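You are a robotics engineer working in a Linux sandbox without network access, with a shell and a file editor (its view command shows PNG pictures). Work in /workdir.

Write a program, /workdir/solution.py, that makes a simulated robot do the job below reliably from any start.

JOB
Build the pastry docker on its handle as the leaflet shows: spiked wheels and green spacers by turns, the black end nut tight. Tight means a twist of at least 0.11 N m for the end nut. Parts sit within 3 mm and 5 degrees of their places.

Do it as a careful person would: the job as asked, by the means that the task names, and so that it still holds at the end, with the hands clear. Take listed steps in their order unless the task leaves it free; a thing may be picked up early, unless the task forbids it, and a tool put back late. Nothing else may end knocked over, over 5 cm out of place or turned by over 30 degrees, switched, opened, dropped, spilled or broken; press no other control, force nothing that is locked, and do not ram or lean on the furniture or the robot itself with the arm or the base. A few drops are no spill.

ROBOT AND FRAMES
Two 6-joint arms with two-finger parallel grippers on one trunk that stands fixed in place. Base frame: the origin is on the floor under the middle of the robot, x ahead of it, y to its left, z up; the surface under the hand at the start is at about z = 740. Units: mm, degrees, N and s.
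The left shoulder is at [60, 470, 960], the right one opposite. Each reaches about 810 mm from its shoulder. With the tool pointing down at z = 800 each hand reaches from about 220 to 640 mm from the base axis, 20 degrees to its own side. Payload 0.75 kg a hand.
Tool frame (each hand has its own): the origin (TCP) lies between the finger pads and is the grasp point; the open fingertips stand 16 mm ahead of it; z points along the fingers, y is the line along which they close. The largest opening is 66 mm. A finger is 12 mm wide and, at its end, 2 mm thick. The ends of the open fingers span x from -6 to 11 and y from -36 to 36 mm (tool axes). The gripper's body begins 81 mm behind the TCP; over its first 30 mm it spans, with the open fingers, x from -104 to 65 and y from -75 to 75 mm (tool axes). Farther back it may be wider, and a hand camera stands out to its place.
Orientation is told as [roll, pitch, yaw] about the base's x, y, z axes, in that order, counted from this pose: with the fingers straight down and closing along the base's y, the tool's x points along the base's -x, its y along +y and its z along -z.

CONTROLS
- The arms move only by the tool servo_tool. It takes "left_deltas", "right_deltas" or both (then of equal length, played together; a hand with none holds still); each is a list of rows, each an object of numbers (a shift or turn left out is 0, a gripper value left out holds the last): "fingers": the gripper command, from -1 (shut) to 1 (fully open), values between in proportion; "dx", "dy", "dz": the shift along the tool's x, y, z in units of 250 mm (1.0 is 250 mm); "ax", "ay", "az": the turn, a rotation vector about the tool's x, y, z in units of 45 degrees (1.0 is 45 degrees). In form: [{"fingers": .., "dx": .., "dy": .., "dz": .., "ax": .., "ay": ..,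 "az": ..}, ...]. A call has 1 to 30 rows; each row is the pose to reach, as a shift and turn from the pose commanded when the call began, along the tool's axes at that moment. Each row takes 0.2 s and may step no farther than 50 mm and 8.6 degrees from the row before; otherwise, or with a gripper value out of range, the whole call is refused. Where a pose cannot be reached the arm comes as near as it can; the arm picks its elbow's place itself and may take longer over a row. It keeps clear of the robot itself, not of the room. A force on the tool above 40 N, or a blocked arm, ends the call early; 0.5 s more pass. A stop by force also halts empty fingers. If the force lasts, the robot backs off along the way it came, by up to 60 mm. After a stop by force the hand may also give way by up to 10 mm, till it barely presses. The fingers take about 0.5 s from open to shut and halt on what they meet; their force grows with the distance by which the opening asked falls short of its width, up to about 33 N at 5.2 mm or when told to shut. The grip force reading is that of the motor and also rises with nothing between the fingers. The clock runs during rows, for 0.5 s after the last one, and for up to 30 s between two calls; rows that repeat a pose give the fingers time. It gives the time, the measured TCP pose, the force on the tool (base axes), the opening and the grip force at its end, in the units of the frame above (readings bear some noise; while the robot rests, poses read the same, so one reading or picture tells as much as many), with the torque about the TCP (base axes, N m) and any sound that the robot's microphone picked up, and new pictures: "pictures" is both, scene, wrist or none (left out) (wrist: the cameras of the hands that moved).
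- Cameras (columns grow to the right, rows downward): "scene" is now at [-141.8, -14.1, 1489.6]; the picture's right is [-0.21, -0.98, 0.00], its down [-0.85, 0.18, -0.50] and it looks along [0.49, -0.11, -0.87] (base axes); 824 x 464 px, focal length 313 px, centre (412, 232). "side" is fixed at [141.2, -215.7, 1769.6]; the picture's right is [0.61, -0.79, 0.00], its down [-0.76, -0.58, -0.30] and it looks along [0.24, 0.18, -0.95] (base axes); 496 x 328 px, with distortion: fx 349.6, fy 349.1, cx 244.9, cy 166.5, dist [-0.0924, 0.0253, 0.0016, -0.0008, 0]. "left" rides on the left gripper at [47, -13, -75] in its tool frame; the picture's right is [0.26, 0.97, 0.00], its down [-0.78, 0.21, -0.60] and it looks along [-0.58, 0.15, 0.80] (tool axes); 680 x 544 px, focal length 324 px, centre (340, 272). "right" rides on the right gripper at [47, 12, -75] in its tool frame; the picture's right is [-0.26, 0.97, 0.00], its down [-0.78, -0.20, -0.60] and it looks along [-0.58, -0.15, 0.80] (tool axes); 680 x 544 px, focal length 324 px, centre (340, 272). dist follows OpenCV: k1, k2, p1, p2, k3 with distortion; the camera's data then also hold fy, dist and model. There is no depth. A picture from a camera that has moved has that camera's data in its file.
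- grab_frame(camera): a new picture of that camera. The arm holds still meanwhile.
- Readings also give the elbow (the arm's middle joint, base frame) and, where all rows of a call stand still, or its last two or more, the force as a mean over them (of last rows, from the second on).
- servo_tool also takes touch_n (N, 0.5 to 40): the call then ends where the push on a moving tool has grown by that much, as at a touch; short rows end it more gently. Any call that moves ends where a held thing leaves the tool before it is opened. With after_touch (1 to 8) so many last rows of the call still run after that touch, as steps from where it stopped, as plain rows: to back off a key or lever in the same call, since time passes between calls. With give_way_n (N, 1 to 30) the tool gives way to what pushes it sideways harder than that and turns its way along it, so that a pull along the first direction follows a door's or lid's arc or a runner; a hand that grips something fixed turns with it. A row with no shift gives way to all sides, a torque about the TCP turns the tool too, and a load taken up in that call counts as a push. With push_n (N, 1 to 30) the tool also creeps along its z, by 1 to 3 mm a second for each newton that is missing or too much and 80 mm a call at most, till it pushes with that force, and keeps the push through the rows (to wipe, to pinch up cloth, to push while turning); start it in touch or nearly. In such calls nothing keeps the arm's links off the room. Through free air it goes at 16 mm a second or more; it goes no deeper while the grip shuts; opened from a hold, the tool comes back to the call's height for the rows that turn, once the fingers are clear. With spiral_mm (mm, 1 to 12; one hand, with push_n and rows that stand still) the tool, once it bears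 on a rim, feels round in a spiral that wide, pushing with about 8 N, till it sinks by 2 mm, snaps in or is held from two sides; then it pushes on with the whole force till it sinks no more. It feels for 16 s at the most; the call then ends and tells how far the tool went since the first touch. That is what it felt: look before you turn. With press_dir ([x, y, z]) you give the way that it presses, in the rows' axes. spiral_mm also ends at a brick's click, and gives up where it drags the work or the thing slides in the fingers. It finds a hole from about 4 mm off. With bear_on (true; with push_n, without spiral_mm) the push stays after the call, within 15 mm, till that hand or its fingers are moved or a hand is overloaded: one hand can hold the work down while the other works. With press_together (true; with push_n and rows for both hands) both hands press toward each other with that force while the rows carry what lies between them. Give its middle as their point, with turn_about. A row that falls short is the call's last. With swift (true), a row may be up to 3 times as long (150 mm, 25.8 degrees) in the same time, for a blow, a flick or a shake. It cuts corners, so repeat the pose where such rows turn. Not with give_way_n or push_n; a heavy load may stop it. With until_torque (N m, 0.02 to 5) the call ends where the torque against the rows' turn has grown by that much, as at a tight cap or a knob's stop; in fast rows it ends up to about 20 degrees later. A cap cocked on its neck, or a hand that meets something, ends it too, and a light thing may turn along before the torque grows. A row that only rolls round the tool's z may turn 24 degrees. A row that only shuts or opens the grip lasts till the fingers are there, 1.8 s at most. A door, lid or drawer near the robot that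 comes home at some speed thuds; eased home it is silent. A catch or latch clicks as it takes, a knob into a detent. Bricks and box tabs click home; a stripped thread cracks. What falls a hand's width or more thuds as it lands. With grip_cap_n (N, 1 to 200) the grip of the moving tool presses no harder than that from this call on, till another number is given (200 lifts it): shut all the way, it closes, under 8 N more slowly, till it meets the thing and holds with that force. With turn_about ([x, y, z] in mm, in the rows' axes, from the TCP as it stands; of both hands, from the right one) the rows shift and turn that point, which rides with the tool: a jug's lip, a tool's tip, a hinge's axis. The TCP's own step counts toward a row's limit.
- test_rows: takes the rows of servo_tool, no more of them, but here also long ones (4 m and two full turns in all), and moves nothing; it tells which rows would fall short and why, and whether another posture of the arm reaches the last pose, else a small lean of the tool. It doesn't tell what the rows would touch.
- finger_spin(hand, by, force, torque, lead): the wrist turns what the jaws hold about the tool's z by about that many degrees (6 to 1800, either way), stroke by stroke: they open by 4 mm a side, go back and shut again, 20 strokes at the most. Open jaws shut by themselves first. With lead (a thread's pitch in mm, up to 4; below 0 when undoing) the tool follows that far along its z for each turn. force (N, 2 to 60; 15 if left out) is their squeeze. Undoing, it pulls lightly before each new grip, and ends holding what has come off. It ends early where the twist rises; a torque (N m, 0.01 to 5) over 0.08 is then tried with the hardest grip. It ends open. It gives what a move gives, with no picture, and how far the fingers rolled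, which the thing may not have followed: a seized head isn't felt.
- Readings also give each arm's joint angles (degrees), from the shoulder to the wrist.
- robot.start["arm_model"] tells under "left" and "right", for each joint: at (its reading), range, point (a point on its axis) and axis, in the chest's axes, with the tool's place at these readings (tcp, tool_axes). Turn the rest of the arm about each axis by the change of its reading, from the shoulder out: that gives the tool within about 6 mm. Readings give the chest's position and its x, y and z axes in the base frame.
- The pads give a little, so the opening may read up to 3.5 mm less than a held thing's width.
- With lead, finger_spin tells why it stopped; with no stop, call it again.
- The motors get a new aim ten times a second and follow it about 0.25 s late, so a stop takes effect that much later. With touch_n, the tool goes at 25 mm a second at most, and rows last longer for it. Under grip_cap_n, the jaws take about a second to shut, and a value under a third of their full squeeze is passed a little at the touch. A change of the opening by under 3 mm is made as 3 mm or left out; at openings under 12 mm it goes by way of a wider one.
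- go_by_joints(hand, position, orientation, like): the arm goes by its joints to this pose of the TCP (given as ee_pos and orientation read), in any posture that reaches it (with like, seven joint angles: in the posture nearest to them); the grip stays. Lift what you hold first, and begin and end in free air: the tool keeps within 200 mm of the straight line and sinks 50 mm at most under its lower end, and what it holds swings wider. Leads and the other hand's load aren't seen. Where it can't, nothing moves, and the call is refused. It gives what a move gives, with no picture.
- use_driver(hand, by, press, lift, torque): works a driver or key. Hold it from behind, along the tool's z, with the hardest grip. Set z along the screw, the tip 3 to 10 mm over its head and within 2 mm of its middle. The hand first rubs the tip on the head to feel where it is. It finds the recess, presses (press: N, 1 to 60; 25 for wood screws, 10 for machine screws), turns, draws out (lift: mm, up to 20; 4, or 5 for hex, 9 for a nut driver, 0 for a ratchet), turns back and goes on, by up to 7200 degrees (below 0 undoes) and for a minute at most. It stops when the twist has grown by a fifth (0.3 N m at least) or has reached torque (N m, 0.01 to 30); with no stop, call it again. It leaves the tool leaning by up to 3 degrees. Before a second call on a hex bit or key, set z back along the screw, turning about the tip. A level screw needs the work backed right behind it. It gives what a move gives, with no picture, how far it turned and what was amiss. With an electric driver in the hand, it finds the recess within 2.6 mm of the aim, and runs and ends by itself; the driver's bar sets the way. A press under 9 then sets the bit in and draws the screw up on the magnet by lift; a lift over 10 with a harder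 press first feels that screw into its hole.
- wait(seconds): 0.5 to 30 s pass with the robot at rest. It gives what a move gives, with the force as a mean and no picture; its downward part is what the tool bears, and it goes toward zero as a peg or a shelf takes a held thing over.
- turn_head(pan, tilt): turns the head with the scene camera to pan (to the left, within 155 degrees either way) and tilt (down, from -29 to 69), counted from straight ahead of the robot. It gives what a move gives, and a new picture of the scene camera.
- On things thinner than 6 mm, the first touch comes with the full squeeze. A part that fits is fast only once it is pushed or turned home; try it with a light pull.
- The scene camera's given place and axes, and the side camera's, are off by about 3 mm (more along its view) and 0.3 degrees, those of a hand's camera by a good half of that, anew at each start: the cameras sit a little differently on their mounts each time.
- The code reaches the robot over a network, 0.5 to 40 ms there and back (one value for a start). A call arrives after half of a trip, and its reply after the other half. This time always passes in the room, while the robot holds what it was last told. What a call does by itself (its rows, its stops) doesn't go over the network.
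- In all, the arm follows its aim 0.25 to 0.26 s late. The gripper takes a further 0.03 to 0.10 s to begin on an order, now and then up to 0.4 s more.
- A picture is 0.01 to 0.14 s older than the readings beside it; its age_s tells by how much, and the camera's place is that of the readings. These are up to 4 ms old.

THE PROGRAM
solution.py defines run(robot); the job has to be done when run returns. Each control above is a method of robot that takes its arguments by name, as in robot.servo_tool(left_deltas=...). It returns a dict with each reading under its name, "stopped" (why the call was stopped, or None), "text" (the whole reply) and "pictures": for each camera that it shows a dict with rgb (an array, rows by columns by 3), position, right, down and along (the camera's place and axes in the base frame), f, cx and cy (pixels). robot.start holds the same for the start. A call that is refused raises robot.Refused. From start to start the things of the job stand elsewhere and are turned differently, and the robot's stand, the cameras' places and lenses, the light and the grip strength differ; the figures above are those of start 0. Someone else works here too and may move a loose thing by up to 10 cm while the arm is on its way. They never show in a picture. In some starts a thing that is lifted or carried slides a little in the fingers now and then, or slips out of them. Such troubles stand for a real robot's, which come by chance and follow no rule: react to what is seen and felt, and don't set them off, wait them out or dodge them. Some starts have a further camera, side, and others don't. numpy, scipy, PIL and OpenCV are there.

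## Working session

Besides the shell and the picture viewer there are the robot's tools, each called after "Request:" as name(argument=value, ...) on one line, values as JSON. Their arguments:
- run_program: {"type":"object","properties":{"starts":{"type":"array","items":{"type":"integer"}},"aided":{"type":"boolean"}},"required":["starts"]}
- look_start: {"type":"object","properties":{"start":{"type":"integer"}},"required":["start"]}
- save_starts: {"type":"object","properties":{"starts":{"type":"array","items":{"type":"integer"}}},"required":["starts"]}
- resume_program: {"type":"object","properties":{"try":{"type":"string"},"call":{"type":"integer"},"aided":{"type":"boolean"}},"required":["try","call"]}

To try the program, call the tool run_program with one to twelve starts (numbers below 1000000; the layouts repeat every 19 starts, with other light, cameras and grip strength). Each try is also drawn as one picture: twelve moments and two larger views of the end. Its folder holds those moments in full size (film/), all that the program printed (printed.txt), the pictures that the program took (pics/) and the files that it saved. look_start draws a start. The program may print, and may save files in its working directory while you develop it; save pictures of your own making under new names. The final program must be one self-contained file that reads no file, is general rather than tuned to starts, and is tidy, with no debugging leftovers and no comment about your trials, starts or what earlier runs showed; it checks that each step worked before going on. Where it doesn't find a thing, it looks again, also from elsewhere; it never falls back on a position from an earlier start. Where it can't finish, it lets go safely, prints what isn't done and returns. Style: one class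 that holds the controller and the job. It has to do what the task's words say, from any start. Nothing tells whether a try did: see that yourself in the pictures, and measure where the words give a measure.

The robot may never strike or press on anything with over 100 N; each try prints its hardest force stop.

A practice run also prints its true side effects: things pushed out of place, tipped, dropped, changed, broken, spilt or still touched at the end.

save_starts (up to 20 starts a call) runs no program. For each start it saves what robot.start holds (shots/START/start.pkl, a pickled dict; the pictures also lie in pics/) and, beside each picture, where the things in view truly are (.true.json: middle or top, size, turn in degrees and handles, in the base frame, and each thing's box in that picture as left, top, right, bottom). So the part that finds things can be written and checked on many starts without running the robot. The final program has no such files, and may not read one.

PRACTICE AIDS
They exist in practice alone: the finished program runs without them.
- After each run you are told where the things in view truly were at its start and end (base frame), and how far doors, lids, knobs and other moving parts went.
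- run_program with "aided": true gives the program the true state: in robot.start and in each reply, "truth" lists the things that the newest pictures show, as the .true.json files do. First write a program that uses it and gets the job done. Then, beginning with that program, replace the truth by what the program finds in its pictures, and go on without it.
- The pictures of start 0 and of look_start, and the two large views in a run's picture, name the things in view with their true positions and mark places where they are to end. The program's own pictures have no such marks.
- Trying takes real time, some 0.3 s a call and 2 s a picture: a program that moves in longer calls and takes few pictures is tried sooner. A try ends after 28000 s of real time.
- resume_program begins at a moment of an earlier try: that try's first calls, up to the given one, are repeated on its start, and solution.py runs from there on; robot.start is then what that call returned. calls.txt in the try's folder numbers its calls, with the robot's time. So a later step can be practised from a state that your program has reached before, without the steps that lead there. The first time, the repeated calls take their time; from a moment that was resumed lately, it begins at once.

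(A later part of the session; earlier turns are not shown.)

```bash
cd /workdir && cat src/10_head.py src/20_kin.py src/30_vision.py
```

```text
"""Builds the pastry docker: five wheels and four spacers by turns, then the end nut.

The hand cameras find the parts and the cradle by their outlines. Every picture also corrects an
estimate of how far the joints truly are from their readings, so all poses in the job are true
poses in one map. Lengths are in mm, angles in degrees, poses are 4 x 4 matrices.
"""
from types import SimpleNamespace as Record

import cv2
import numpy as np
from scipy import ndimage


# ---------------------------------------------------------------- geometry

def rotation(vector):
    return cv2.Rodrigues(np.radians(np.asarray(vector, float)))[0]


def rotation_vector(matrix):
    return np.degrees(cv2.Rodrigues(np.ascontiguousarray(matrix[:3, :3]))[0].ravel())


def pose(place=(0, 0, 0), axes=np.eye(3)):
    result = np.eye(4)
    result[:3, :3], result[:3, 3] = axes, place
    return result


def inverse(frame):
    return pose(-frame[:3, :3].T @ frame[:3, 3], frame[:3, :3].T)


def carry(frame, points):
    return np.asarray(points, float) @ frame[:3, :3].T + frame[:3, 3]


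def nudged(frame, shift=(0, 0, 0), turn=(0, 0, 0)):
    """The pose shifted and turned about its own origin, both along the outer axes."""
    return pose(frame[:3, 3] + shift, rotation(turn) @ frame[:3, :3])


def difference(frame, other):
    """The shift and turn that take the other pose to this one."""
    return np.r_[frame[:3, 3] - other[:3, 3], rotation_vector(frame[:3, :3] @ other[:3, :3].T)]


def tool_axes(yaw, pitch=0.0, roll=0.0):
    return (rotation((0, 0, yaw)) @ rotation((0, pitch, 0)) @ rotation((roll, 0, 0))
            @ np.diag([-1.0, 1.0, -1.0]))


def heading(vector):
    return np.degrees(np.arctan2(vector[1], vector[0]))


def lathe(profile, sides=32):
    """Corners of a body of revolution about z, from (radius, height) pairs."""
    angle = np.arange(sides) * 2 * np.pi / sides
    return np.vstack([np.c_[r * np.cos(angle), r * np.sin(angle), np.full(sides, z)] for r, z in profile])


def box(xs, ys, zs):
    return np.array([(x, y, z) for x in xs for y in ys for z in zs], float)


def slab(xs, ys, zs):
    """Points all over a rectangle at some heights, too close together for a rod to pass between them."""
    return box(*(np.linspace(low, high, int((high - low) / 8) + 2) for low, high in (xs, ys)), zs)


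def lying(points):
    """A body of revolution about z laid along x."""
    return points[:, [2, 0, 1]]


def best_supported(fits):
    return max(filter(None, fits), key=lambda found: found.support, default=None)


def gap_to_box(points, corners):
    outside = np.maximum(corners.min(axis=0) - points, points - corners.max(axis=0))
    return np.linalg.norm(np.maximum(outside, 0), axis=1).min()


def gap_to_post(points, radius, height):
    return np.hypot(np.maximum(np.hypot(points[:, 0], points[:, 1]) - radius, 0),
                    np.maximum(points[:, 2] - height, 0)).min()


# ---------------------------------------------------------------- the robot and the kit

TABLE = 740.0
HANDS = ("right", "left")
JOINTS = [0, 1, 3, 4, 5, 6]                 # the joints that move, among the seven that are read
# How far friction leaves each joint behind its command, turning back and forth, and per 100 mm of reach.
FRICTION = np.array([[-0.04, -1.6, -0.2, -0.28, -0.4, 0.0], [0.15, 0.59, 0.54, -0.08, 0.05, 0.22]])
FRICTION_BY_REACH = np.array([[0, -0.52, 0.2, 0, 0, 0], [0, -0.18, 0.14, 0, 0, 0]])
REACH = 591.0                               # from the shoulder to the wrist
FULL_OPENING = 66.0
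FINGERTIP = 16.0
TRAVEL_HEIGHT = 915.0                       # the fingertips pass over the axle
HOVER = 60.0                                # how far over a grasp the hand first looks
SURVEY = {"left": [(290, 190, 990, -10, 20), (400, 130, 950, -20, 0), (310, 60, 960, -25, 12)],
          "right": [(290, -340, 990, 0, 22), (420, -290, 960, 10, 0), (300, -150, 980, 0, 20)]}
SECOND_SURVEY = {"left": [(250, 120, 900, 10, 8), (440, 230, 920, 15, 0), (440, 30, 930, -40, -10)],
                 "right": [(260, -220, 900, 20, 8), (300, -420, 930, -25, 0), (450, -200, 930, 25, 0)]}
CRADLE_SURVEY = [(300, y, 970, 0, 15) for y in (-90, -210, -30, -270)]
ASIDES = [(38, 9.5), (36, 20), (36, -3)]    # where, in the tool's x and y, the camera sees the tip from above
STROKE = 162.0                              # how far the wrist turns the nut, to either side
DECK = box((-300, 177), (-700, 700), (0, 834))          # the robot's own front, behind the table
HAND = np.vstack([slab((-17, 17), (-76, 76), (-74, -92, -112)), slab((-28, 28), (-45, 45), (-81, -112)),
                  lathe([(5, -69), (11, -74), (13, -81), (11, -88)], 10) + (53, 12, 0),     # the right camera
                  slab((-107, -30), (-22, 22), (-97, -140)), lathe([(37, z) for z in (-127, -160, -190, -225)], 12)])

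# Outlines are unions of convex bodies. A part's origin is the middle of its underside.
SPIKE = lying(lathe([(2.9, 18.4), (1.0, 26.9)], 12)) + (0, 0, 5)
# To find a kind of part: the shade in which it stands out, how far off its rough place may be (blur), the
# shares of it that have to be shown and supported by edges, and how freely and how truly its tilt is fitted.
# To take it: the opening, its place along the pads (seat), and how far the hand may miss that (play).
KINDS = {
    "wheel": Record(radius=27.0, height=10.0, shade="bright", blur=3.0, shown=0.65, support=0.5,
                    lean=3.0, tilt_floor=0.7, opening=66.0, seat=4.3, play=1.8,
                    bodies=[lathe([(18.5, 0), (18.9, 0.4), (18.9, 9.6), (18.5, 10)], 48)]
                    + [SPIKE @ rotation((0, 0, 30 * k)).T for k in range(12)]),
    "spacer": Record(radius=9.5, height=10.0, shade="green", blur=7.0, shown=0.85, support=0.72,
                     lean=0.3, tilt_floor=6.0, opening=36.0, seat=4.3, play=1.8,
                     bodies=[lathe([(9.1, 0), (9.5, 0.4), (9.5, 9.6), (9.1, 10)])]),
    "nut": Record(radius=12.5, height=16.0, shade="dark", blur=11.0, shown=0.85, support=0.72,
                  lean=0.3, tilt_floor=6.0, opening=42.0, seat=0.5, play=0.9,
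                  bodies=[lathe([(12.25, 0), (12.25, 8.5), (11.8, 12.3), (7, 15.3), (1, 16)])]),
}
SPACER_TOP = lathe([(9.3, 9.8)])             # all that shows of a spacer whose wall is in deep shadow
ORDER = ["wheel", "spacer"] * 4 + ["wheel", "nut"]
TWIST, TWIST_MARGIN, IDLE_TWIST = 0.11, 0.06, 0.06      # N m: tight, to spare, and the wrist's own friction
ATTEMPTS = 8

# The cradle's origin is on the table under the axle; its x runs along the handle.
COLLAR, SHOULDER, NUT_SEAT, AXLE_TIP = 34.0, 125.0, 126.0, 133.0
LOWEST_RELEASE = 49.0                       # much lower than this, the palm would meet the axle's tip
KIT_WIDTH = 420.0                           # what lies farther to the side than this is not of the kit
LEAFLET_FOOT, LEAFLET_LEAN = 215.0, 0.36    # the leaflet stands at least this far behind the axle
CRADLE = [box((-25.2, 192), (-32, 32), (0, 10)), box((97.3, 188), (-24.1, 24.1), (10, 80.8))]
STUDS = [lathe([(3.05, 10.3)], 24) + place for place in box((-11.3, 76.6), (-23.2, 23.2), (0,))]
HANDLE = [lying(lathe([(12, 72), (12, 177)], 16)) + (0, 0, 77), lying(lathe([(4, 43), (4, 75)], 8)) + (0, 0, 77),
          lathe([(4, 20), (4, 80)], 8) + (47, 0, 0), lathe([(4, 20), (4, AXLE_TIP)], 12)]


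def on_table(camera, thing):
    """The x and y at which the line of sight from a camera to a thing meets the table."""
    ray = thing[:3, 3] - camera[:3, 3]
    return (camera[:3, 3] + ray * (TABLE - camera[2, 3]) / ray[2])[:2]


def drum(name):
    """The cylinder that a part just fits into."""
    return lathe([(KINDS[name].radius, 0), (KINDS[name].radius, KINDS[name].height)])


def finger_bodies(opening):
    """The two finger blades, then the two finger roots, in the tool frame."""
    blade = np.array([(9.4, -0.3, 16), (-0.4, -0.3, 16), (9.4, 1.6, 16), (-0.4, 1.6, 16), (19.5, 4.9, -38),
                      (19.5, 27.7, -38), (-27, 7.1, -58), (-27, 25, -58)])
    root = box((-27, 27), (5.5, 29), (-42, -66))
    return [(body + (0, opening / 2, 0)) * (1, side, 1) for body in (blade, root) for side in (-1, 1)]


class Setback(Exception):
    """A step of the job did not work."""


class DockerBuilder:
    """The controller of both arms and the job that they do."""

    def __init__(self, robot):
        self.robot = robot
        self.arms = {hand: self.make_arm(hand) for hand in HANDS}
        self.note(robot.start)
        # The map: joint errors of both arms, the cradle's x, y and yaw, then x and y of each part.
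        self.state, self.covariance = np.zeros(15), np.zeros((15, 15))
        self.cradle_found, self.state_at_axle, self.tip = False, None, np.zeros(3)
        self.parts, self.stack, self.doubts = [], [], []
        self.offered = False                # whether the next part has been brought to the axle
        self.nut, self.twist = None, 0.0    # the nut's pose once it is on the axle, and the twist that it bore
        for arm in self.arms.values():
            arm.command = arm.motors
            self.start_estimate(arm)

    # ------------------------------------------------------------ kinematics

    def make_arm(self, hand):
        start = self.robot.start
        model = start["arm_model"][hand]
        chest = pose(start["chest position"], np.array(start["chest axes"]).T)
        axes = np.array(model["axis"])[JOINTS] @ chest[:3, :3].T
        left, _, right = np.linalg.svd(np.array(model["tool_axes"]).T)
        arm = Record(hand=hand, side=1 if hand == "left" else -1, zero=np.array(model["at"])[JOINTS],
                     limits=np.array(model["range"])[JOINTS], points=carry(chest, model["point"])[JOINTS],
                     axes=axes / np.linalg.norm(axes, axis=1)[:, None], home=chest @ pose(model["tcp"], left @ right),
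                     errors=slice(6 * HANDS.index(hand), 6 * HANDS.index(hand) + 6),
                     trim=np.zeros(6), held=None, fingers=1.0)
        arm.shoulder = arm.points[1]
        arm.wrist = carry(inverse(arm.home), arm.points[4])
        arm.given_mount = inverse(self.read_pose(start, hand)) @ self.camera_pose(start["pictures"][hand])
        arm.mount = arm.given_mount
        return arm

    @staticmethod
    def read_pose(reply, hand):
        roll, pitch, yaw = reply[hand + "_orientation"]
        return pose(reply[hand + "_ee_pos"], tool_axes(yaw, pitch, roll))

    @staticmethod
    def camera_pose(picture):
        left, _, right = np.linalg.svd(np.array([picture["right"], picture["down"], picture["along"]]).T)
        return pose(picture["position"], left @ right)

    @staticmethod
    def forward(arm, joints, about=None):
        """The tool's pose and, per degree of each joint, the motion of a point that rides on it."""
        frame, axes, points = np.eye(4), np.zeros((6, 3)), np.zeros((6, 3))
        for k, angle in enumerate(joints - arm.zero):
            axes[k], points[k] = frame[:3, :3] @ arm.axes[k], carry(frame, arm.points[k])
            turn = rotation(arm.axes[k] * angle)
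            frame = frame @ pose(arm.points[k] - turn @ arm.points[k], turn)
        tool = frame @ arm.home
        lever = (tool[:3, 3] if about is None else about) - points
        return tool, np.vstack([np.radians(np.cross(axes, lever)).T, axes.T])

    def solve(self, arm, goal, seed):
        """The joint angles near the seed that give a pose, or None."""
        joints = np.array(seed, float)
        for _ in range(40):
            tool, jacobian = self.forward(arm, joints)
            miss = difference(goal, tool)
            if np.abs(miss).max() < 0.01:
                return joints
            step = np.linalg.solve(jacobian.T @ jacobian + 1e-5 * np.eye(6), jacobian.T @ miss)
            joints += step / max(1.0, np.abs(step[:5]).max() / 15, abs(step[5]) / 45)
            joints[2] = max(joints[2], 14.0)
        return None

    def motors_for(self, arm, goal):
        """The motor angles that put the tool at a true pose, or None where that is out of easy reach."""
        wrist = carry(goal, arm.wrist) - arm.shoulder
        if not 170 < np.linalg.norm(wrist) < REACH:
            return None
        swing = -arm.side * heading(wrist)
        joints = self.solve(arm, goal, (swing, 30, 70, 0, 80, swing + arm.side * heading(-goal[:3, 0])))
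        if joints is None:
            return None
        joints[5] = (joints[5] + 180) % 360 - 180
        motors = joints - self.state[arm.errors]
        inside = (motors > arm.limits[:, 0] + 4) & (motors < arm.limits[:, 1] - 4)
        return motors if inside.all() and abs(motors[3]) < 80 and motors[4] > 20 else None

    def tool(self, arm, motors=None):
        """The tool's true pose."""
        return self.forward(arm, (arm.motors if motors is None else motors) + self.state[arm.errors])[0]

    # ------------------------------------------------------------ motion

    def note(self, reply):
        self.reply = reply
        for hand, arm in self.arms.items():
            rough = np.array(reply[hand + "_joint angles"], float)[JOINTS]
            exact = self.solve(arm, self.read_pose(reply, hand), rough)
            arm.motors = rough if exact is None else exact
            arm.opening, arm.squeeze = reply[hand + "_opening"], reply[hand + "_grasp_force"]
            arm.force = np.array(reply[hand + "_wrist_force"], float)
            arm.twist = reply[hand + "_wrist_torque"][2]
        return reply

    def lead(self, arm, motors, way):
        """By how much the command has to be ahead of each joint to move it one way (1, -1) or leave it (0)."""
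        reach = np.linalg.norm((carry(self.forward(arm, motors)[0], arm.wrist) - arm.shoulder)[:2])
        back, forth = FRICTION + FRICTION_BY_REACH * (reach - 450) / 100
        return (forth + back + way * (forth - back)) / 2 + arm.trim

    def play(self, arm, rows, command, **options):
        """Plays rows that end at a command. Tells whether a stop that was asked for ended them."""
        rows = [dict(row, fingers=float(arm.fingers)) for row in rows]
        stopped = self.note(self.robot.servo_tool(**{arm.hand + "_deltas": rows}, **options))["stopped"]
        arm.command = arm.motors if stopped else command
        if arm.held and arm.opening < 2 * KINDS[arm.held.kind].radius - 9:
            name, arm.held = arm.held.kind, None
            raise Setback(f"the {name} slipped out of the {arm.hand} hand")
        if stopped and not options:
            raise Setback(f"the {arm.hand} arm was stopped")
        return bool(stopped)

    def send(self, arm, commands):
        """Commands a list of motor angles, one row each where a row may be that long."""
        steps, last = [], arm.command
        for command in commands:
            gap = difference(self.forward(arm, command)[0], self.forward(arm, last)[0])
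            count = int(max(np.linalg.norm(gap[:3]) / 46, np.linalg.norm(gap[3:]) / 8.1)) + 1
            steps += list(np.linspace(last, command, count + 1)[1:])
            last = command
< truncated lines 300-630 >
...e, 0, 0], np.pad(self.covariance, (0, 2))
        part = Record(slots=[size, size + 1], kind=name, axes=np.eye(3), lift=0.0, propped=False,
                      seen=0, eye=None, solid=False)
        self.loosen(part.slots, place[:2], 60.0)
        self.parts.append(part)
        return part

    def drop_part(self, part):
        self.parts = [other for other in self.parts if other is not part]

    def update_map(self, arm, view, sightings):
        """The map as corrected by fitted poses, each given as (slots, fit, least error in 6 axes).

        A sighting without slots only says that its thing lies on the table. The result also tells
        how badly each sighting disagrees with the corrected map, and where it then lies."""
        self.aim_view(arm, view)
        seen = [inverse(view.tool) @ found.pose for _, found, _ in sightings]
        prior, state = self.state.copy(), self.state.copy()
        for _ in range(4):
            information, pull, misfits, poses = np.zeros_like(self.covariance), np.zeros_like(state), [], []
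            joints = view.motors + state[arm.errors]
            for (slots, found, floor), local in zip(sightings, seen):
                measured = self.forward(arm, joints)[0] @ local
                x, y, yaw = np.r_[state[slots], np.r_[measured[:2, 3], heading(measured[:3, 0])][len(slots):]]
                miss = difference(pose((x, y, TABLE), rotation((0, 0, yaw))), measured)
                jacobian = np.zeros((6, len(state)))
                jacobian[:, arm.errors] = -self.forward(arm, joints, about=measured[:3, 3])[1]
                jacobian[[0, 1, 5][:len(slots)], slots] = 1
                floor = np.array(floor, float)
                floor[[0, 1, 5][len(slots):]] = 1e3
                soften = np.linalg.inv(np.eye(6) + found.information * np.square(floor))
                weight = soften @ found.information
                force = soften @ found.pull - weight @ miss
                information += jacobian.T @ weight @ jacobian
                pull += jacobian.T @ force
                misfits.append(force @ np.linalg.solve(weight + 1e-3 * np.eye(6), force))
                poses.append(measured)
            covariance = np.linalg.solve(np.eye(len(state)) + self.covariance @ information, self.covariance)
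            state = prior + covariance @ (pull + information @ (state - prior))
        return Record(state=state, covariance=(covariance + covariance.T) / 2, misfits=misfits, poses=poses)

    def adopt(self, arm, view, update):
        self.state, self.covariance = update.state, update.covariance
        self.aim_view(arm, view)

    @staticmethod
    def shifts_round(view, place, blur):
        """Shifts of a rough place along the table, about a pixel apart, at three distances from the camera."""
        ray = place - view.camera[:3, 3]
        steps = np.arange(-blur, blur + 0.1, np.linalg.norm(ray) / 250)
        return np.vstack([box(steps, steps, (0,)) + ray * share for share in (-0.04, 0, 0.04)])

    def shown_share(self, view, points, hidden):
        return self.visible(self.project(view, points)[0], hidden).mean()

    def fit_part(self, view, name, place, yaw, hidden):
        """The fitted outline of a part that lies near a rough place, or None where there is none."""
        kind, distance = KINDS[name], np.linalg.norm(place - view.camera[:3, 3])
        guess, shifts = pose(place, rotation((0, 0, yaw))), self.shifts_round(view, place, kind.blur)
        spread = (0.04 * distance,) * 3 + (kind.lean, kind.lean, 5)
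        found = best_supported(self.best_fit(view, bodies, [guess], shifts, kind.shade, hidden, spread)
                               for bodies in [kind.bodies] + [[SPACER_TOP]] * (name == "spacer"))
        fits = found and found.support >= kind.support and abs(found.pose[2, 3] - place[2]) < 0.1 * distance
        return found if fits else None

    def fit_parts(self, view, table, hidden):
        """The parts whose outlines fit the picture. Less has to be shown of a known part than of a new one."""
        finds, too_dark = [], hidden | self.cradle_cover(view, CRADLE[:1])
        spots = [(*spot, KINDS[spot[0]].shown) for spot in self.spot_parts(table)]
        spots += [(part.kind, self.place_of(part), heading(part.axes[:, 0]), 0.55) for part in self.parts
                  if self.shown_share(view, drum(part.kind) + self.place_of(part), hidden) > 0.55]
        for name, place, yaw, shown in spots:
            if any(np.linalg.norm(find.place - place[:2]) < KINDS[find.kind].radius + 4 for find in finds):
                continue
            blind = too_dark if name == "nut" else hidden
            found = self.fit_part(view, name, place, yaw, blind)
            if found and self.shown_share(view, carry(found.pose, drum(name)), blind) > shown:
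                floor = 0.2 + np.linalg.norm(place - view.camera[:3, 3]) / 700
                finds.append(Record(kind=name, fit=found, place=on_table(view.camera, found.pose), propped=False,
                                    floor=np.repeat((floor, KINDS[name].tilt_floor), 3)))
        return finds

    def level(self, arm, view, finds):
        """The finds that lie on one table with each other, and the wheels that are propped up on something."""
        while finds:
            update = self.update_map(arm, view, [([], find.fit, find.floor) for find in finds])
            worst = finds[int(np.argmax(update.misfits))]
            if max(update.misfits) < 16:
                camera = self.forward(arm, view.motors + update.state[arm.errors])[0] @ arm.mount
                for find, frame in zip(finds, update.poses):
                    find.place = frame[:2, 3] if find.propped else on_table(camera, frame)
                break
            if worst.kind == "wheel" and worst.fit.support > 0.7 and not worst.propped:
                worst.propped, worst.floor[2:] = True, 20.0
            else:
                finds = [find for find in finds if find is not worst]
        return finds

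    def match(self, finds):
        """Gives each find its part in the map, allowing for one small common shift, or a new part."""
        known, best = list(self.parts), (0.0, {})
        gaps = {(i, j): self.place_of(part)[:2] - find.place for i, find in enumerate(finds)
                for j, part in enumerate(known) if part.kind == find.kind}
        for shift in gaps.values():
            pairs = {}
            for i, j in sorted(gaps, key=lambda pair: np.linalg.norm(gaps[pair] - shift)):
                near = np.linalg.norm(gaps[i, j] - shift) < KINDS[finds[i].kind].radius + 8
                if near and i not in pairs and j not in pairs.values():
                    pairs[i] = j
            score = len(pairs) - (np.linalg.norm(shift) / 30) ** 2
            best = max(best, (score, pairs), key=lambda option: option[0])
        for i, find in enumerate(finds):
            find.part = known[best[1][i]] if i in best[1] else self.add_part(find.kind, find.place)

    @staticmethod
    def note_sighting(find, view, frame):
        """Notes how a part lies. Unlike a drawing on the leaflet, it is at one place from two points of view."""
        part = find.part
        part.propped, part.seen = find.propped, part.seen + 1
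        part.lift = frame[2, 3] - TABLE if find.propped else 0.0
        part.axes = frame[:3, :3] if find.propped else rotation((0, 0, heading(frame[:3, 0])))
        part.eye = view.camera[:3, 3] if part.eye is None else part.eye
        part.solid |= np.linalg.norm(view.camera[:3, 3] - part.eye) > 70

    def see_parts(self, arm, view, hidden):
        """Finds the loose parts in a picture, matches them to the map and corrects it."""
        table = self.table_image(view, hidden)
        finds = self.level(arm, view, self.fit_parts(view, table, hidden))
        self.match(finds)
        while finds:
            update = self.update_map(arm, view, [(find.part.slots, find.fit, find.floor) for find in finds])
            worst = finds[int(np.argmax(update.misfits))]
            if max(update.misfits) < 25:
                self.adopt(arm, view, update)
                for find, frame in zip(finds, update.poses):
                    self.note_sighting(find, view, frame)
                break
            if worst.part.seen:
                worst.part.seen, worst.part.eye = 0, None
                self.loosen(worst.part.slots, worst.place, 60.0)
            else:
                finds = [find for find in finds if find is not worst]
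                self.drop_part(worst.part)
        clear = cv2.erode(table.seen.astype(np.uint8), np.ones((61, 61), np.uint8), borderValue=0)
        for part in self.parts:
            i, j = np.round(self.place_of(part) - table.points[0, 0])[:2].astype(int)
            in_view = 0 <= i < clear.shape[0] and 0 <= j < clear.shape[1] and clear[i, j]
            if in_view and not any(find.part is part for find in finds):
                part.seen = min(part.seen, 2) - 1
                if part.seen <= 0:
                    self.drop_part(part)
        return [find.part for find in finds]

    def see_cradle(self, arm, view, hidden):
        """Fits the cradle's four brass studs, then its base, and corrects the map. Tells whether that worked."""
        slots, blur, yaws = [12, 13, 14], 10, (0,)
        if not self.cradle_found:
            rough, blur, yaws = self.spot_cradle(view, hidden), 32, (-6, -4, -2, 0, 2, 4, 6)
            if rough is None:
                return False
            self.loosen(slots, rough, 60.0)
        guesses = [nudged(self.cradle(), turn=(0, 0, yaw)) for yaw in yaws]
        studs = self.best_fit(view, STUDS, guesses, self.shifts_round(view, guesses[0][:3, 3], blur), "bright", hidden,
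                              (8, 8, 8, 1.5, 1.5, 3))
        self.stud_score = studs and studs.support
        if not studs or studs.support < 0.8 or self.shown_share(view, carry(studs.pose, np.vstack(STUDS)), hidden) < 0.7:
            return False
        hidden = hidden | self.cover(view, [carry(studs.pose, body) for body in CRADLE[1:] + self.handle_bodies()], 5)
        base = self.fit(view, CRADLE[:1], studs.pose, "not_blue", hidden, (1, 1, 2, 1, 1, 1), (3, 2, 2))
        fits = [studs, base] if base and base.support > 0.7 else [studs]
        update = self.update_map(arm, view, [(slots, found, (0.2, 0.2, 0.4, 0.2, 0.2, 0.1)) for found in fits])
        self.stud_score = studs.support, base and base.support, *update.misfits
        if max(update.misfits) > 40:
            return False
        self.adopt(arm, view, update)
        self.cradle_found = True
        return True

    def see_tip(self, arm, view):
        """Finds the axle's tip, which has some play, from above: an even disc inside the shaft's shoulder.

        Tells whether it is plain to see, or at least where the last picture had it."""
        face, shoulder, inside = (carry(self.cradle(), lathe(profile)) for profile in (
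            [(2.0, AXLE_TIP)], [(3.95, SHOULDER)], [(0.7, AXLE_TIP), (1.4, AXLE_TIP)]))
        shifts = box(np.arange(-7, 7.1, 0.2), np.arange(-7, 7.1, 0.2), (0,))
        nothing = np.zeros(view.rgb.shape[:2], bool)
        pixels = self.project(view, inside[::4] + shifts[:, None])[0] - 0.5
        grey = cv2.remap(view.shades["bright"], pixels.astype(np.float32), None, cv2.INTER_LINEAR)
        even = 1 / (1 + (grey.std(axis=1) / (grey.mean(axis=1) + 10) / 0.08) ** 2)
        disc = np.maximum(*(self.edge_score(view, [face], shifts, shade, nothing) for shade in ("bright", "dark")))
        score = even * (disc + self.edge_score(view, [shoulder], shifts, "any", nothing)) / 2
        self.tip_score = score.max(), score[np.linalg.norm(shifts - shifts[score.argmax()], axis=1) > 1.2].max()
        if score.max() < 0.35:
            return False
        former, self.tip = self.tip, shifts[score.argmax()]
        return score.max() > 0.55 or np.linalg.norm(self.tip - former) < 0.9

    def see_between_fingers(self, arm, view, name, guess):
        """The pose of a part that is between the fingers, where it may have slid from a guessed pose, or None."""
        kind, hidden, axes = KINDS[name], self.hand_cover(arm, view, with_part=False), view.tool[:3, :3]
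        across = np.arange(-0.8, 0.9, 0.4) if arm.held else np.arange(-4, 4.1, 0.5)
        shifts = box(np.arange(-6, 6.1, 0.4), across, (-2, 0, 2, 4)) @ axes.T
        turns = box((0,), (-9, 0, 9), (-3, 0, 3)) @ axes.T if name == "wheel" else [(0, 0, 0)]
        found = self.best_fit(view, kind.bodies, [nudged(guess, turn=turn) for turn in turns], shifts, "any", hidden,
                              (1.5, 1.5, 1.5, kind.lean, kind.lean, 3))
        self.held_score = found and found.support
        return found.pose if found and found.support > 0.6 else None

    def see_held(self, arm, view):
        """Measures how the held part sits in the fingers. Tells whether that worked."""
        seen = self.see_between_fingers(arm, view, arm.held.kind, view.tool @ arm.held.grip)
        if seen is not None:
            arm.held.grip = inverse(view.tool) @ seen
        return seen is not None

    def see_on_axle(self, arm, view, name, height):
        """Where a part of a kind lies that is round the axle at about a height, or None where there is none."""
        place, kind = self.on_axle(height), KINDS[name]
        shaft = carry(self.cradle(), lathe([(5, height + kind.height), (6, AXLE_TIP)])) + self.tip
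        guesses = [pose(place, rotation((0, 0, yaw))) for yaw in range(0, 30 if name == "wheel" else 1, 3)]
        shifts = box(np.arange(-4, 4.1, 0.5), np.arange(-4, 4.1, 0.5), (-1.5, 0, 1.5))
        shade, within = ("any", (6, 6, 4)) if name == "wheel" else (kind.shade, (6, 6, 8))
        found = self.best_fit(view, kind.bodies, guesses, shifts, shade,
                              self.hand_cover(arm, view) | self.cover(view, [shaft]), (3, 3, 3, 1.5, 1.5, 3))
        self.stack_score = found and (found.support, *(found.pose[:3, 3] - place))
        fits = found and found.support > 0.64 and (np.abs(found.pose[:3, 3] - place) < within).all()
        return found.pose[:3, 3] if fits else None

    def snap(self, arm):
        return self.make_view(arm, self.robot.grab_frame(camera=arm.hand)["pictures"][arm.hand])

    def look(self, arm):
        """Takes a picture with a hand's camera and brings the map up to date with it."""
        view = self.snap(arm)
        travel = np.abs(view.motors - arm.last_look)
        drift = np.full(len(self.state), 0.5 ** 2)
        drift[:15] = 0
        drift[arm.errors] = 0.03 ** 2 + (0.02 * np.minimum(travel, 40)) ** 2 + (0.01 * np.linalg.norm(travel[:5])) ** 2
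        self.covariance += np.diag(drift)
        arm.last_look = view.motors
        hand = self.hand_cover(arm, view)
        view.parts = self.see_parts(arm, view, hand | self.cradle_cover(view, CRADLE[1:] + self.handle_bodies()))
        view.shows_cradle = not arm.held and self.see_cradle(arm, view, hand)
        return view
```

```bash
cd /workdir && sed -n 108,180p src/20_kin.py; sed -n 1,262p src/30_vision.py
```

```text
        for command in commands:
            gap = difference(self.forward(arm, command)[0], self.forward(arm, last)[0])
            count = int(max(np.linalg.norm(gap[:3]) / 46, np.linalg.norm(gap[3:]) / 8.1)) + 1
            steps += list(np.linspace(last, command, count + 1)[1:])
            last = command
        for first in range(0, len(steps), 30):
            origin, rows = inverse(self.forward(arm, arm.command)[0]), []
            for command in steps[first:first + 30]:
                step = origin @ self.forward(arm, command)[0]
                numbers = np.r_[step[:3, 3] / 250, rotation_vector(step) / 45]
                rows.append(dict(zip(("dx", "dy", "dz", "ax", "ay", "az"), numbers.tolist())))
            self.play(arm, rows, command)

    def follow(self, arm, path, settle=0):
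        """Drives the motors through a list of angles, leading every joint by its friction."""
        reached, way, commands = arm.motors, np.zeros(6), []
        for goal in path:
            turning = np.abs(goal - reached) > 0.05
            way, reached = np.where(turning, np.sign(goal - reached), way), np.where(turning, goal, reached)
            commands.append(reached + self.lead(arm, reached, way))
        self.send(arm, commands + commands[-1:] * settle)
        arm.trim = np.clip(arm.trim + 0.4 * np.clip(reached - arm.motors, -0.6, 0.6), -1, 1)

    def line(self, arm, motors, goal, pace):
        """Motor angles along a straight line to a true pose, a pace apart."""
        start, errors = self.tool(arm, motors), self.state[arm.errors]
        gap = difference(goal, start)
        count = int(max(np.linalg.norm(gap[:3]) / pace, np.linalg.norm(gap[3:]) / 6)) + 1
        path = []
        for k in range(1, count + 1):
            joints = self.solve(arm, nudged(start, gap[:3] * k / count, gap[3:] * k / count), motors + errors)
            if joints is None:
                raise Setback(f"the {arm.hand} arm cannot reach that far")
            motors = joints - errors
            path.append(motors)
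        return path

    def sweep(self, arm, motors, goal, pace):
        """Motor angles along an even turn of all joints, a pace apart."""
        gap = difference(self.tool(arm, goal), self.tool(arm, motors))
        turn = max(np.linalg.norm(gap[3:]), np.abs(goal - motors).max())
        count = int(max(np.linalg.norm(gap[:3]) / pace, turn / 7)) + 1
        return [motors + (goal - motors) * k / count for k in range(1, count + 1)]

    def slide(self, arm, goal, pace=15.0, settle=0):
        self.follow(arm, self.line(arm, arm.motors, goal, pace), settle)

    def place_exactly(self, arm, goal, within, tries=6):
        """Corrects the tool until it is within (sideways, vertical) mm of the goal."""
        for attempt in range(tries + 1):
            miss = difference(goal, self.tool(arm))
            if np.hypot(*miss[:2]) < within[0] and abs(miss[2]) < within[1] and np.abs(miss[3:]).max() < 1.2:
                return True
            if attempt < tries:
                self.slide(arm, goal, 10.0)
        return False

    def dip(self, arm, depth):
        """The motor angles that lower the tool by the shoulder alone, which keeps it truest sideways."""
        jacobian = self.forward(arm, arm.motors + self.state[arm.errors])[1]
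        return arm.motors - np.eye(6)[1] * depth / jacobian[2, 1]

    def roll(self, arm, angle, pace, **options):
        """Turns the tool about its own z until the last joint is at an angle."""
        turn = angle - arm.command[5]
        count = min(int(abs(turn) / pace) + 1, 30)
        goal = self.forward(arm, arm.command)[0] @ pose(axes=rotation((0, 0, turn)))
        command = self.solve(arm, goal, np.r_[arm.command[:5], angle])
        return self.play(arm, [{"az": turn * k / count / 45} for k in range(1, count + 1)], command, **options)

    def set_fingers(self, arm, opening):
        arm.fingers = 2 * opening / FULL_OPENING - 1
        self.play(arm, [{}], arm.command)

    # ------------------------------------------------------------ outlines in a picture

    def make_view(self, arm, picture):
        rgb = np.asarray(picture["rgb"], np.float32)
        motors = self.solve(arm, self.camera_pose(picture) @ inverse(arm.given_mount), arm.motors)
        grey = rgb.mean(axis=2)
        view = Record(rgb=rgb, focal=picture["f"], centre=np.array([picture["cx"], picture["cy"]]),
                      motors=arm.motors if motors is None else motors,
                      shades={"bright": grey, "dark": -grey, "not_blue": -rgb[..., 2], "any": rgb,
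                              "green": rgb[..., 1] - 1.25 * rgb[..., 0] + 120})
        self.aim_view(arm, view)
        return view

    def aim_view(self, arm, view):
        view.tool = self.tool(arm, view.motors)
        view.camera = view.tool @ arm.mount

    @staticmethod
    def project(view, points):
        local = (points - view.camera[:3, 3]) @ view.camera[:3, :3]
        depth = np.maximum(local[..., 2], 1.0)
        return view.centre + view.focal * local[..., :2] / depth[..., None], depth

    def cover(self, view, bodies, margin=0):
        """The mask of the pixels that convex bodies hide."""
        mask = np.zeros(view.rgb.shape[:2], np.uint8)
        for body in bodies:
            pixels, depth = self.project(view, body)
            if (depth > 1).sum() > 2:
                hull = cv2.convexHull(np.round((pixels[depth > 1] - 0.5) * 16).astype(np.int32))
                cv2.fillConvexPoly(mask, hull, 1, shift=4)
        if margin:
            mask = cv2.dilate(mask, cv2.getStructuringElement(cv2.MORPH_ELLIPSE, (2 * margin + 1,) * 2))
        return mask > 0

    @staticmethod
    def visible(pixels, hidden):
        """Which pixels lie well inside the picture and are not hidden."""
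        pixels = np.floor(pixels).astype(int)
        inside = ((pixels >= 5) & (pixels < np.array(hidden.shape[::-1]) - 5)).all(axis=1)
        inside[inside] = ~hidden[pixels[inside, 1], pixels[inside, 0]]
        return inside

    def outline(self, view, bodies, hidden):
        """Points on the visible outer edge of convex bodies, with their pixels and outward normals."""
        points, normals = [np.zeros((0, 3))], [np.zeros((0, 2))]
        for body in bodies:
            pixels, depth = self.project(view, body)
            if depth.min() < 5:
                continue
            first = cv2.convexHull(pixels.astype(np.float32), returnPoints=False)[:, 0]
            second = np.roll(first, -1)
            side = pixels[second] - pixels[first]
            length = np.linalg.norm(side, axis=1) + 1e-9
            ends = np.cumsum(length)
            along = np.arange(0.5, ends[-1], np.clip(ends[-1] / 250, 1.5, 4))
            k = np.searchsorted(ends, along)
            share = 1 - (ends[k] - along) / length[k]
            share = share * depth[first[k]] / (share * depth[first[k]] + (1 - share) * depth[second[k]])
            points.append(body[first[k]] + (body[second[k]] - body[first[k]]) * share[:, None])
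            normals.append(side[k, ::-1] * (1, -1) / length[k, None])
        points, normals = np.vstack(points), np.vstack(normals)
        pixels = self.project(view, points)[0]
        keep = self.visible(pixels + 2 * normals, hidden | self.cover(view, bodies))
        return points[keep], pixels[keep], normals[keep]

    @staticmethod
    def edge_strength(shade, places, normals):
        """By how much, and by what share, a shade falls along normals; of a colour, how it changes."""
        inner, outer = (cv2.remap(shade, (places - 0.5 + way * normals).astype(np.float32), None, cv2.INTER_LINEAR,
                                  borderMode=cv2.BORDER_REPLICATE) for way in (-1, 1))
        fall, level = inner - outer, np.maximum(np.abs(inner), np.abs(outer)) + 10
        if shade.ndim == 3:
            fall, level = np.sqrt(np.mean(fall ** 2, axis=2)), level.mean(axis=2)
        return fall, fall / level

    def find_edges(self, shade, pixels, normals, reach):
        """Along each normal, where the strongest edge lies, and its contrast."""
        steps, rows = np.arange(-reach - 0.5, reach + 0.6, 0.5), np.arange(len(pixels))
        fall, contrast = self.edge_strength(shade, pixels[:, None] + normals[:, None] * steps[:, None], normals[:, None])
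        best = 1 + (fall * (1 - 0.3 * (steps / steps[-1]) ** 2))[:, 1:-1].argmax(axis=1)
        before, peak, after = fall[rows, best - 1], fall[rows, best], fall[rows, best + 1]
        fine = np.clip(0.5 * (before - after) / np.minimum(before - 2 * peak + after, -1e-6), -1, 1)
        return steps[best] + 0.5 * fine, np.where(peak >= 0.9 * np.maximum(before, after), contrast[rows, best], 0)

    def edge_score(self, view, bodies, shifts, shade, hidden):
        """For each of many shifts of some bodies, the share of their outline that has an edge under it."""
        points, _, normals = self.outline(view, bodies, hidden)
        if not len(points):
            return np.zeros(len(shifts))
        places = self.project(view, points + shifts[:, None])[0]
        contrast = np.maximum(self.edge_strength(view.shades[shade], places, normals)[1], 0)
        return np.mean(contrast ** 2 / (contrast ** 2 + 0.1 ** 2), axis=1)

    def fit(self, view, bodies, guess, shade, hidden, spread, reaches=(5, 3, 2, 2)):
        """Moves a model from a guessed pose until its outline lies on the picture's edges.

        The result holds the pose, the share of the outline that has an edge under it, and what the
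        edges alone say about a further shift and turn (information and pull)."""
        frame, swell = guess, 0.0
        prior = np.diag(1 / np.r_[spread, 0.3] ** 2)
        for reach in reaches:
            points, pixels, normals = self.outline(view, [carry(frame, body) for body in bodies], hidden)
            if len(points) < 15:
                return None
            offset, contrast = self.find_edges(view.shades[shade], pixels, normals, reach)
            depth = self.project(view, points)[1]
            slope = np.c_[normals, -((pixels - view.centre) * normals).sum(axis=1) / view.focal]
            slope = slope * (view.focal / depth)[:, None] @ view.camera[:3, :3].T
            jacobian = np.c_[slope, np.radians(np.cross(points - frame[:3, 3], slope)), np.ones(len(points))]
            drift, step = np.r_[difference(frame, guess), swell], np.zeros(7)
            for scale in (reach, 0.5 * reach, 0.3 * reach):
                miss = offset - swell - jacobian @ step
                weight = (contrast > 0.05) / (1 + (miss / scale) ** 2) ** 2 / (0.09 * max(1.0, len(points) / 40))
                information = jacobian.T @ (jacobian * weight[:, None])
                step = np.linalg.solve(information + prior, jacobian.T @ (weight * (offset - swell)) - prior @ drift)
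            miss = offset - swell - jacobian @ step
            frame, swell = nudged(frame, step[:3], step[3:6]), swell + step[6]
        pull = jacobian.T @ (weight * miss)
        share = information[:6, 6] / (information[6, 6] + prior[6, 6])
        support = np.mean((np.abs(miss) < 0.7 + 0.2 * view.focal / depth) & (contrast > 0.05))
        return Record(pose=frame, count=len(points), support=support,
                      information=information[:6, :6] - np.outer(share, information[6, :6]),
                      pull=pull[:6] - share * (pull[6] - prior[6, 6] * swell))

    def best_fit(self, view, bodies, guesses, shifts, shade, hidden, spread):
        """Shifts guessed poses of a model over the picture and fits from the most promising places."""
        starts = []
        for guess in guesses:
            score = self.edge_score(view, [carry(guess, body) for body in bodies], shifts, shade, hidden)
            for _ in range(2):
                shift = shifts[score.argmax()]
                starts.append((score.max(), nudged(guess, shift)))
                apart = self.project(view, guess[:3, 3] + shifts)[0] - self.project(view, guess[:3, 3] + shift)[0]
                score = score * (np.linalg.norm(apart, axis=1) > 2.5)
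        return best_supported(self.fit(view, bodies, start, shade, hidden, spread, (4, 3, 3, 2, 2))
                              for _, start in sorted(starts, key=lambda start: -start[0])[:3])

    def calibrate_camera(self, arm, picture):
        """Finds where the camera truly sits on the hand from the outline of the open fingertips."""
        view = self.make_view(arm, picture)
        view.camera = arm.given_mount
        blades = finger_bodies(arm.opening)[:2]
        tips = self.cover(view, [box((-16, 20), (-60, 60), (-15, 22))])
        found = self.fit(view, blades, np.eye(4), "dark", ~tips, (2, 2, 2, 0.1, 0.1, 0.1), (14, 9, 5, 3, 2, 2))
        if found and found.support > 0.6:
            arm.mount = inverse(found.pose) @ arm.given_mount
            return True
        return False

    # ------------------------------------------------------------ finding things

    def hand_cover(self, arm, view, with_part=True):
        bodies = [carry(view.tool, body) for body in finger_bodies(arm.opening)]
        if arm.held and with_part:
            bodies.append(carry(view.tool @ arm.held.grip, drum(arm.held.kind)))
        return self.cover(view, bodies, 4)

    def stack_top(self):
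        return COLLAR + sum(KINDS[name].height for name in self.stack)

    def handle_bodies(self):
        """The handle and what is on its axle, in the cradle's frame."""
        bodies, height = list(HANDLE), COLLAR
        for name in self.stack:
            bodies.append(drum(name) + (0, 0, height))
            height += KINDS[name].height
        return bodies

    def cradle_cover(self, view, bodies):
        return self.cover(view, [carry(self.cradle(), body) for body in bodies if self.cradle_found], 2)

    def table_image(self, view, hidden):
        """The picture as seen from straight above, 1 mm a pixel, with a mask of what is seen well."""
        x, y = np.meshgrid(np.arange(140.0, 760), np.arange(-580.0, 400), indexing="ij")
        points = np.stack([x, y, np.full_like(x, TABLE + 6)], axis=-1)
        pixels, depth = self.project(view, points)
        pixels = (pixels - 0.5).astype(np.float32)
        rgb = cv2.remap(cv2.GaussianBlur(view.rgb, (0, 0), 0.6), pixels, None, cv2.INTER_LINEAR)
        ray = points - view.camera[:3, 3]
        steep = -ray[..., 2] / np.linalg.norm(ray, axis=-1)
        seen = (cv2.remap((~hidden).astype(np.uint8), pixels, None, cv2.INTER_NEAREST) > 0)
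        seen &= (depth > 1) & (steep > 0.5) & (view.focal * steep / depth > 0.45)
        if seen.any():
            grey = rgb.mean(axis=2)
            plain = seen & (grey >= np.median(grey[seen]))
            rgb = rgb / np.maximum(np.median(rgb[plain] / (grey[plain, None] + 1), axis=0), 0.3)
        return Record(rgb=rgb.astype(np.float32), seen=seen, points=points)

    def spot_parts(self, table):
        """Rough (kind, place, yaw) of whatever looks like a wheel, a spacer or the nut."""
        x, y = np.meshgrid(np.arange(-27.0, 28), np.arange(-27.0, 28), indexing="ij")
        radius, angle = np.hypot(x, y), np.arctan2(y, x)

        def mean(image, low, high, wave=1.0):
            ring = (radius >= low) & (radius <= high)
            return cv2.filter2D(image, -1, (ring * wave / ring.sum()).astype(np.float32))

        seen, grey = table.seen.astype(np.float32), table.rgb.mean(axis=2) + 1
        detail = (grey / cv2.GaussianBlur(grey, (0, 0), 3) - 1) * seen
        spikes = mean(detail, 20, 25.5, np.cos(12 * angle)) + 1j * mean(detail, 20, 25.5, np.sin(12 * angle))
        green = (table.rgb[..., 1] - table.rgb[..., [0, 2]].max(axis=2)) / (table.rgb[..., 1] + 15) * seen
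        tint = np.ptp(table.rgb, axis=2) / (grey + 20)
        around = mean(grey * seen, 17, 21) / np.maximum(mean(seen, 17, 21), 0.1)
        scores = {
            "wheel": np.abs(spikes) / np.sqrt(np.abs(mean(detail ** 2, 20, 25.5)) + 4e-4) / 0.3,
            "spacer": (mean(green, 4, 9) - 1.5 * np.abs(mean(green, 15, 19))) / 0.09,
            "nut": (1 - mean(grey, 0, 11) / (around + 1) - mean(tint, 0, 11)) / 0.3,
        }
        spots = []
        for name, score in scores.items():
            score = score * (mean(seen, 0, KINDS[name].radius) > KINDS[name].shown)
            peaks = np.argwhere((score > 1) & (score == ndimage.maximum_filter(score, 31)))
            for i, j in sorted(peaks, key=lambda peak: -score[tuple(peak)])[:10]:
                spots.append((name, table.points[i, j] - (0, 0, 6), np.degrees(np.angle(spikes[i, j])) / 12))
        return spots

    def spot_cradle(self, view, hidden):
        """The rough x, y and yaw of the brown cradle, or None."""
        red, blue = view.rgb[..., 0], view.rgb[..., 2]
        warmth = (red - blue) / (red + blue + 20)
        brown = np.clip((warmth - np.median(warmth[~hidden])) / 0.12, 0, 1).astype(np.float32)
        brown = cv2.GaussianBlur(np.where(hidden, np.float32(0.5), brown), (0, 0), 2)
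        inside = np.vstack([box(range(-18, 90, 12), (-24, 24), (10,)), box(range(104, 185, 16), (-17, 17), (80,))])
        outside = np.vstack([box(range(-18, 90, 12), (-42, 42), (5,)), box((-37,), range(-24, 25, 8), (5,))])
        places = box(np.arange(200, 560, 4), np.arange(-380, 60, 4), (TABLE,))
        best = (0.6, None)
        for yaw in range(-30, 31, 3):
            score = 0
            for points, sign in ((inside, 1), (outside, -1)):
                pixels = self.project(view, places[:, None] + points @ rotation((0, 0, yaw)).T)[0]
                score = score + sign * cv2.remap(brown, pixels.astype(np.float32), None, cv2.INTER_LINEAR,
                                                 borderValue=0.5).mean(axis=1)
            if score.max() > best[0]:
                best = (score.max(), np.r_[places[score.argmax(), :2], yaw])
        return best[1]

    # ------------------------------------------------------------ the map

    def start_estimate(self, arm):
        """Joint errors turn the hand by some degrees, but shift it by little."""
        shift = self.forward(arm, arm.motors, about=carry(self.tool(arm), (0, 0, -60)))[1][:3]
        information = np.diag(1 / np.array([1.0, 2.5, 3, 3, 3.5, 3.5]) ** 2) + shift.T @ shift / 7 ** 2
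        self.covariance[arm.errors, arm.errors] = np.linalg.inv(information)
        arm.last_look = arm.motors
        arm.calibrated = self.calibrate_camera(arm, self.robot.start["pictures"][arm.hand])

    def cradle(self):
        return pose((*self.state[12:14], TABLE), rotation((0, 0, self.state[14])))

    def place_of(self, part):
        return np.r_[self.state[part.slots], TABLE + part.lift]

    def loosen(self, slots, values, spread):
        """Starts the estimate of a thing's place afresh."""
        self.state[slots] = values
        self.covariance[slots, :] = self.covariance[:, slots] = 0
        self.covariance[slots, slots] = spread ** 2

    def add_part(self, name, place):
        size = len(self.state)
```

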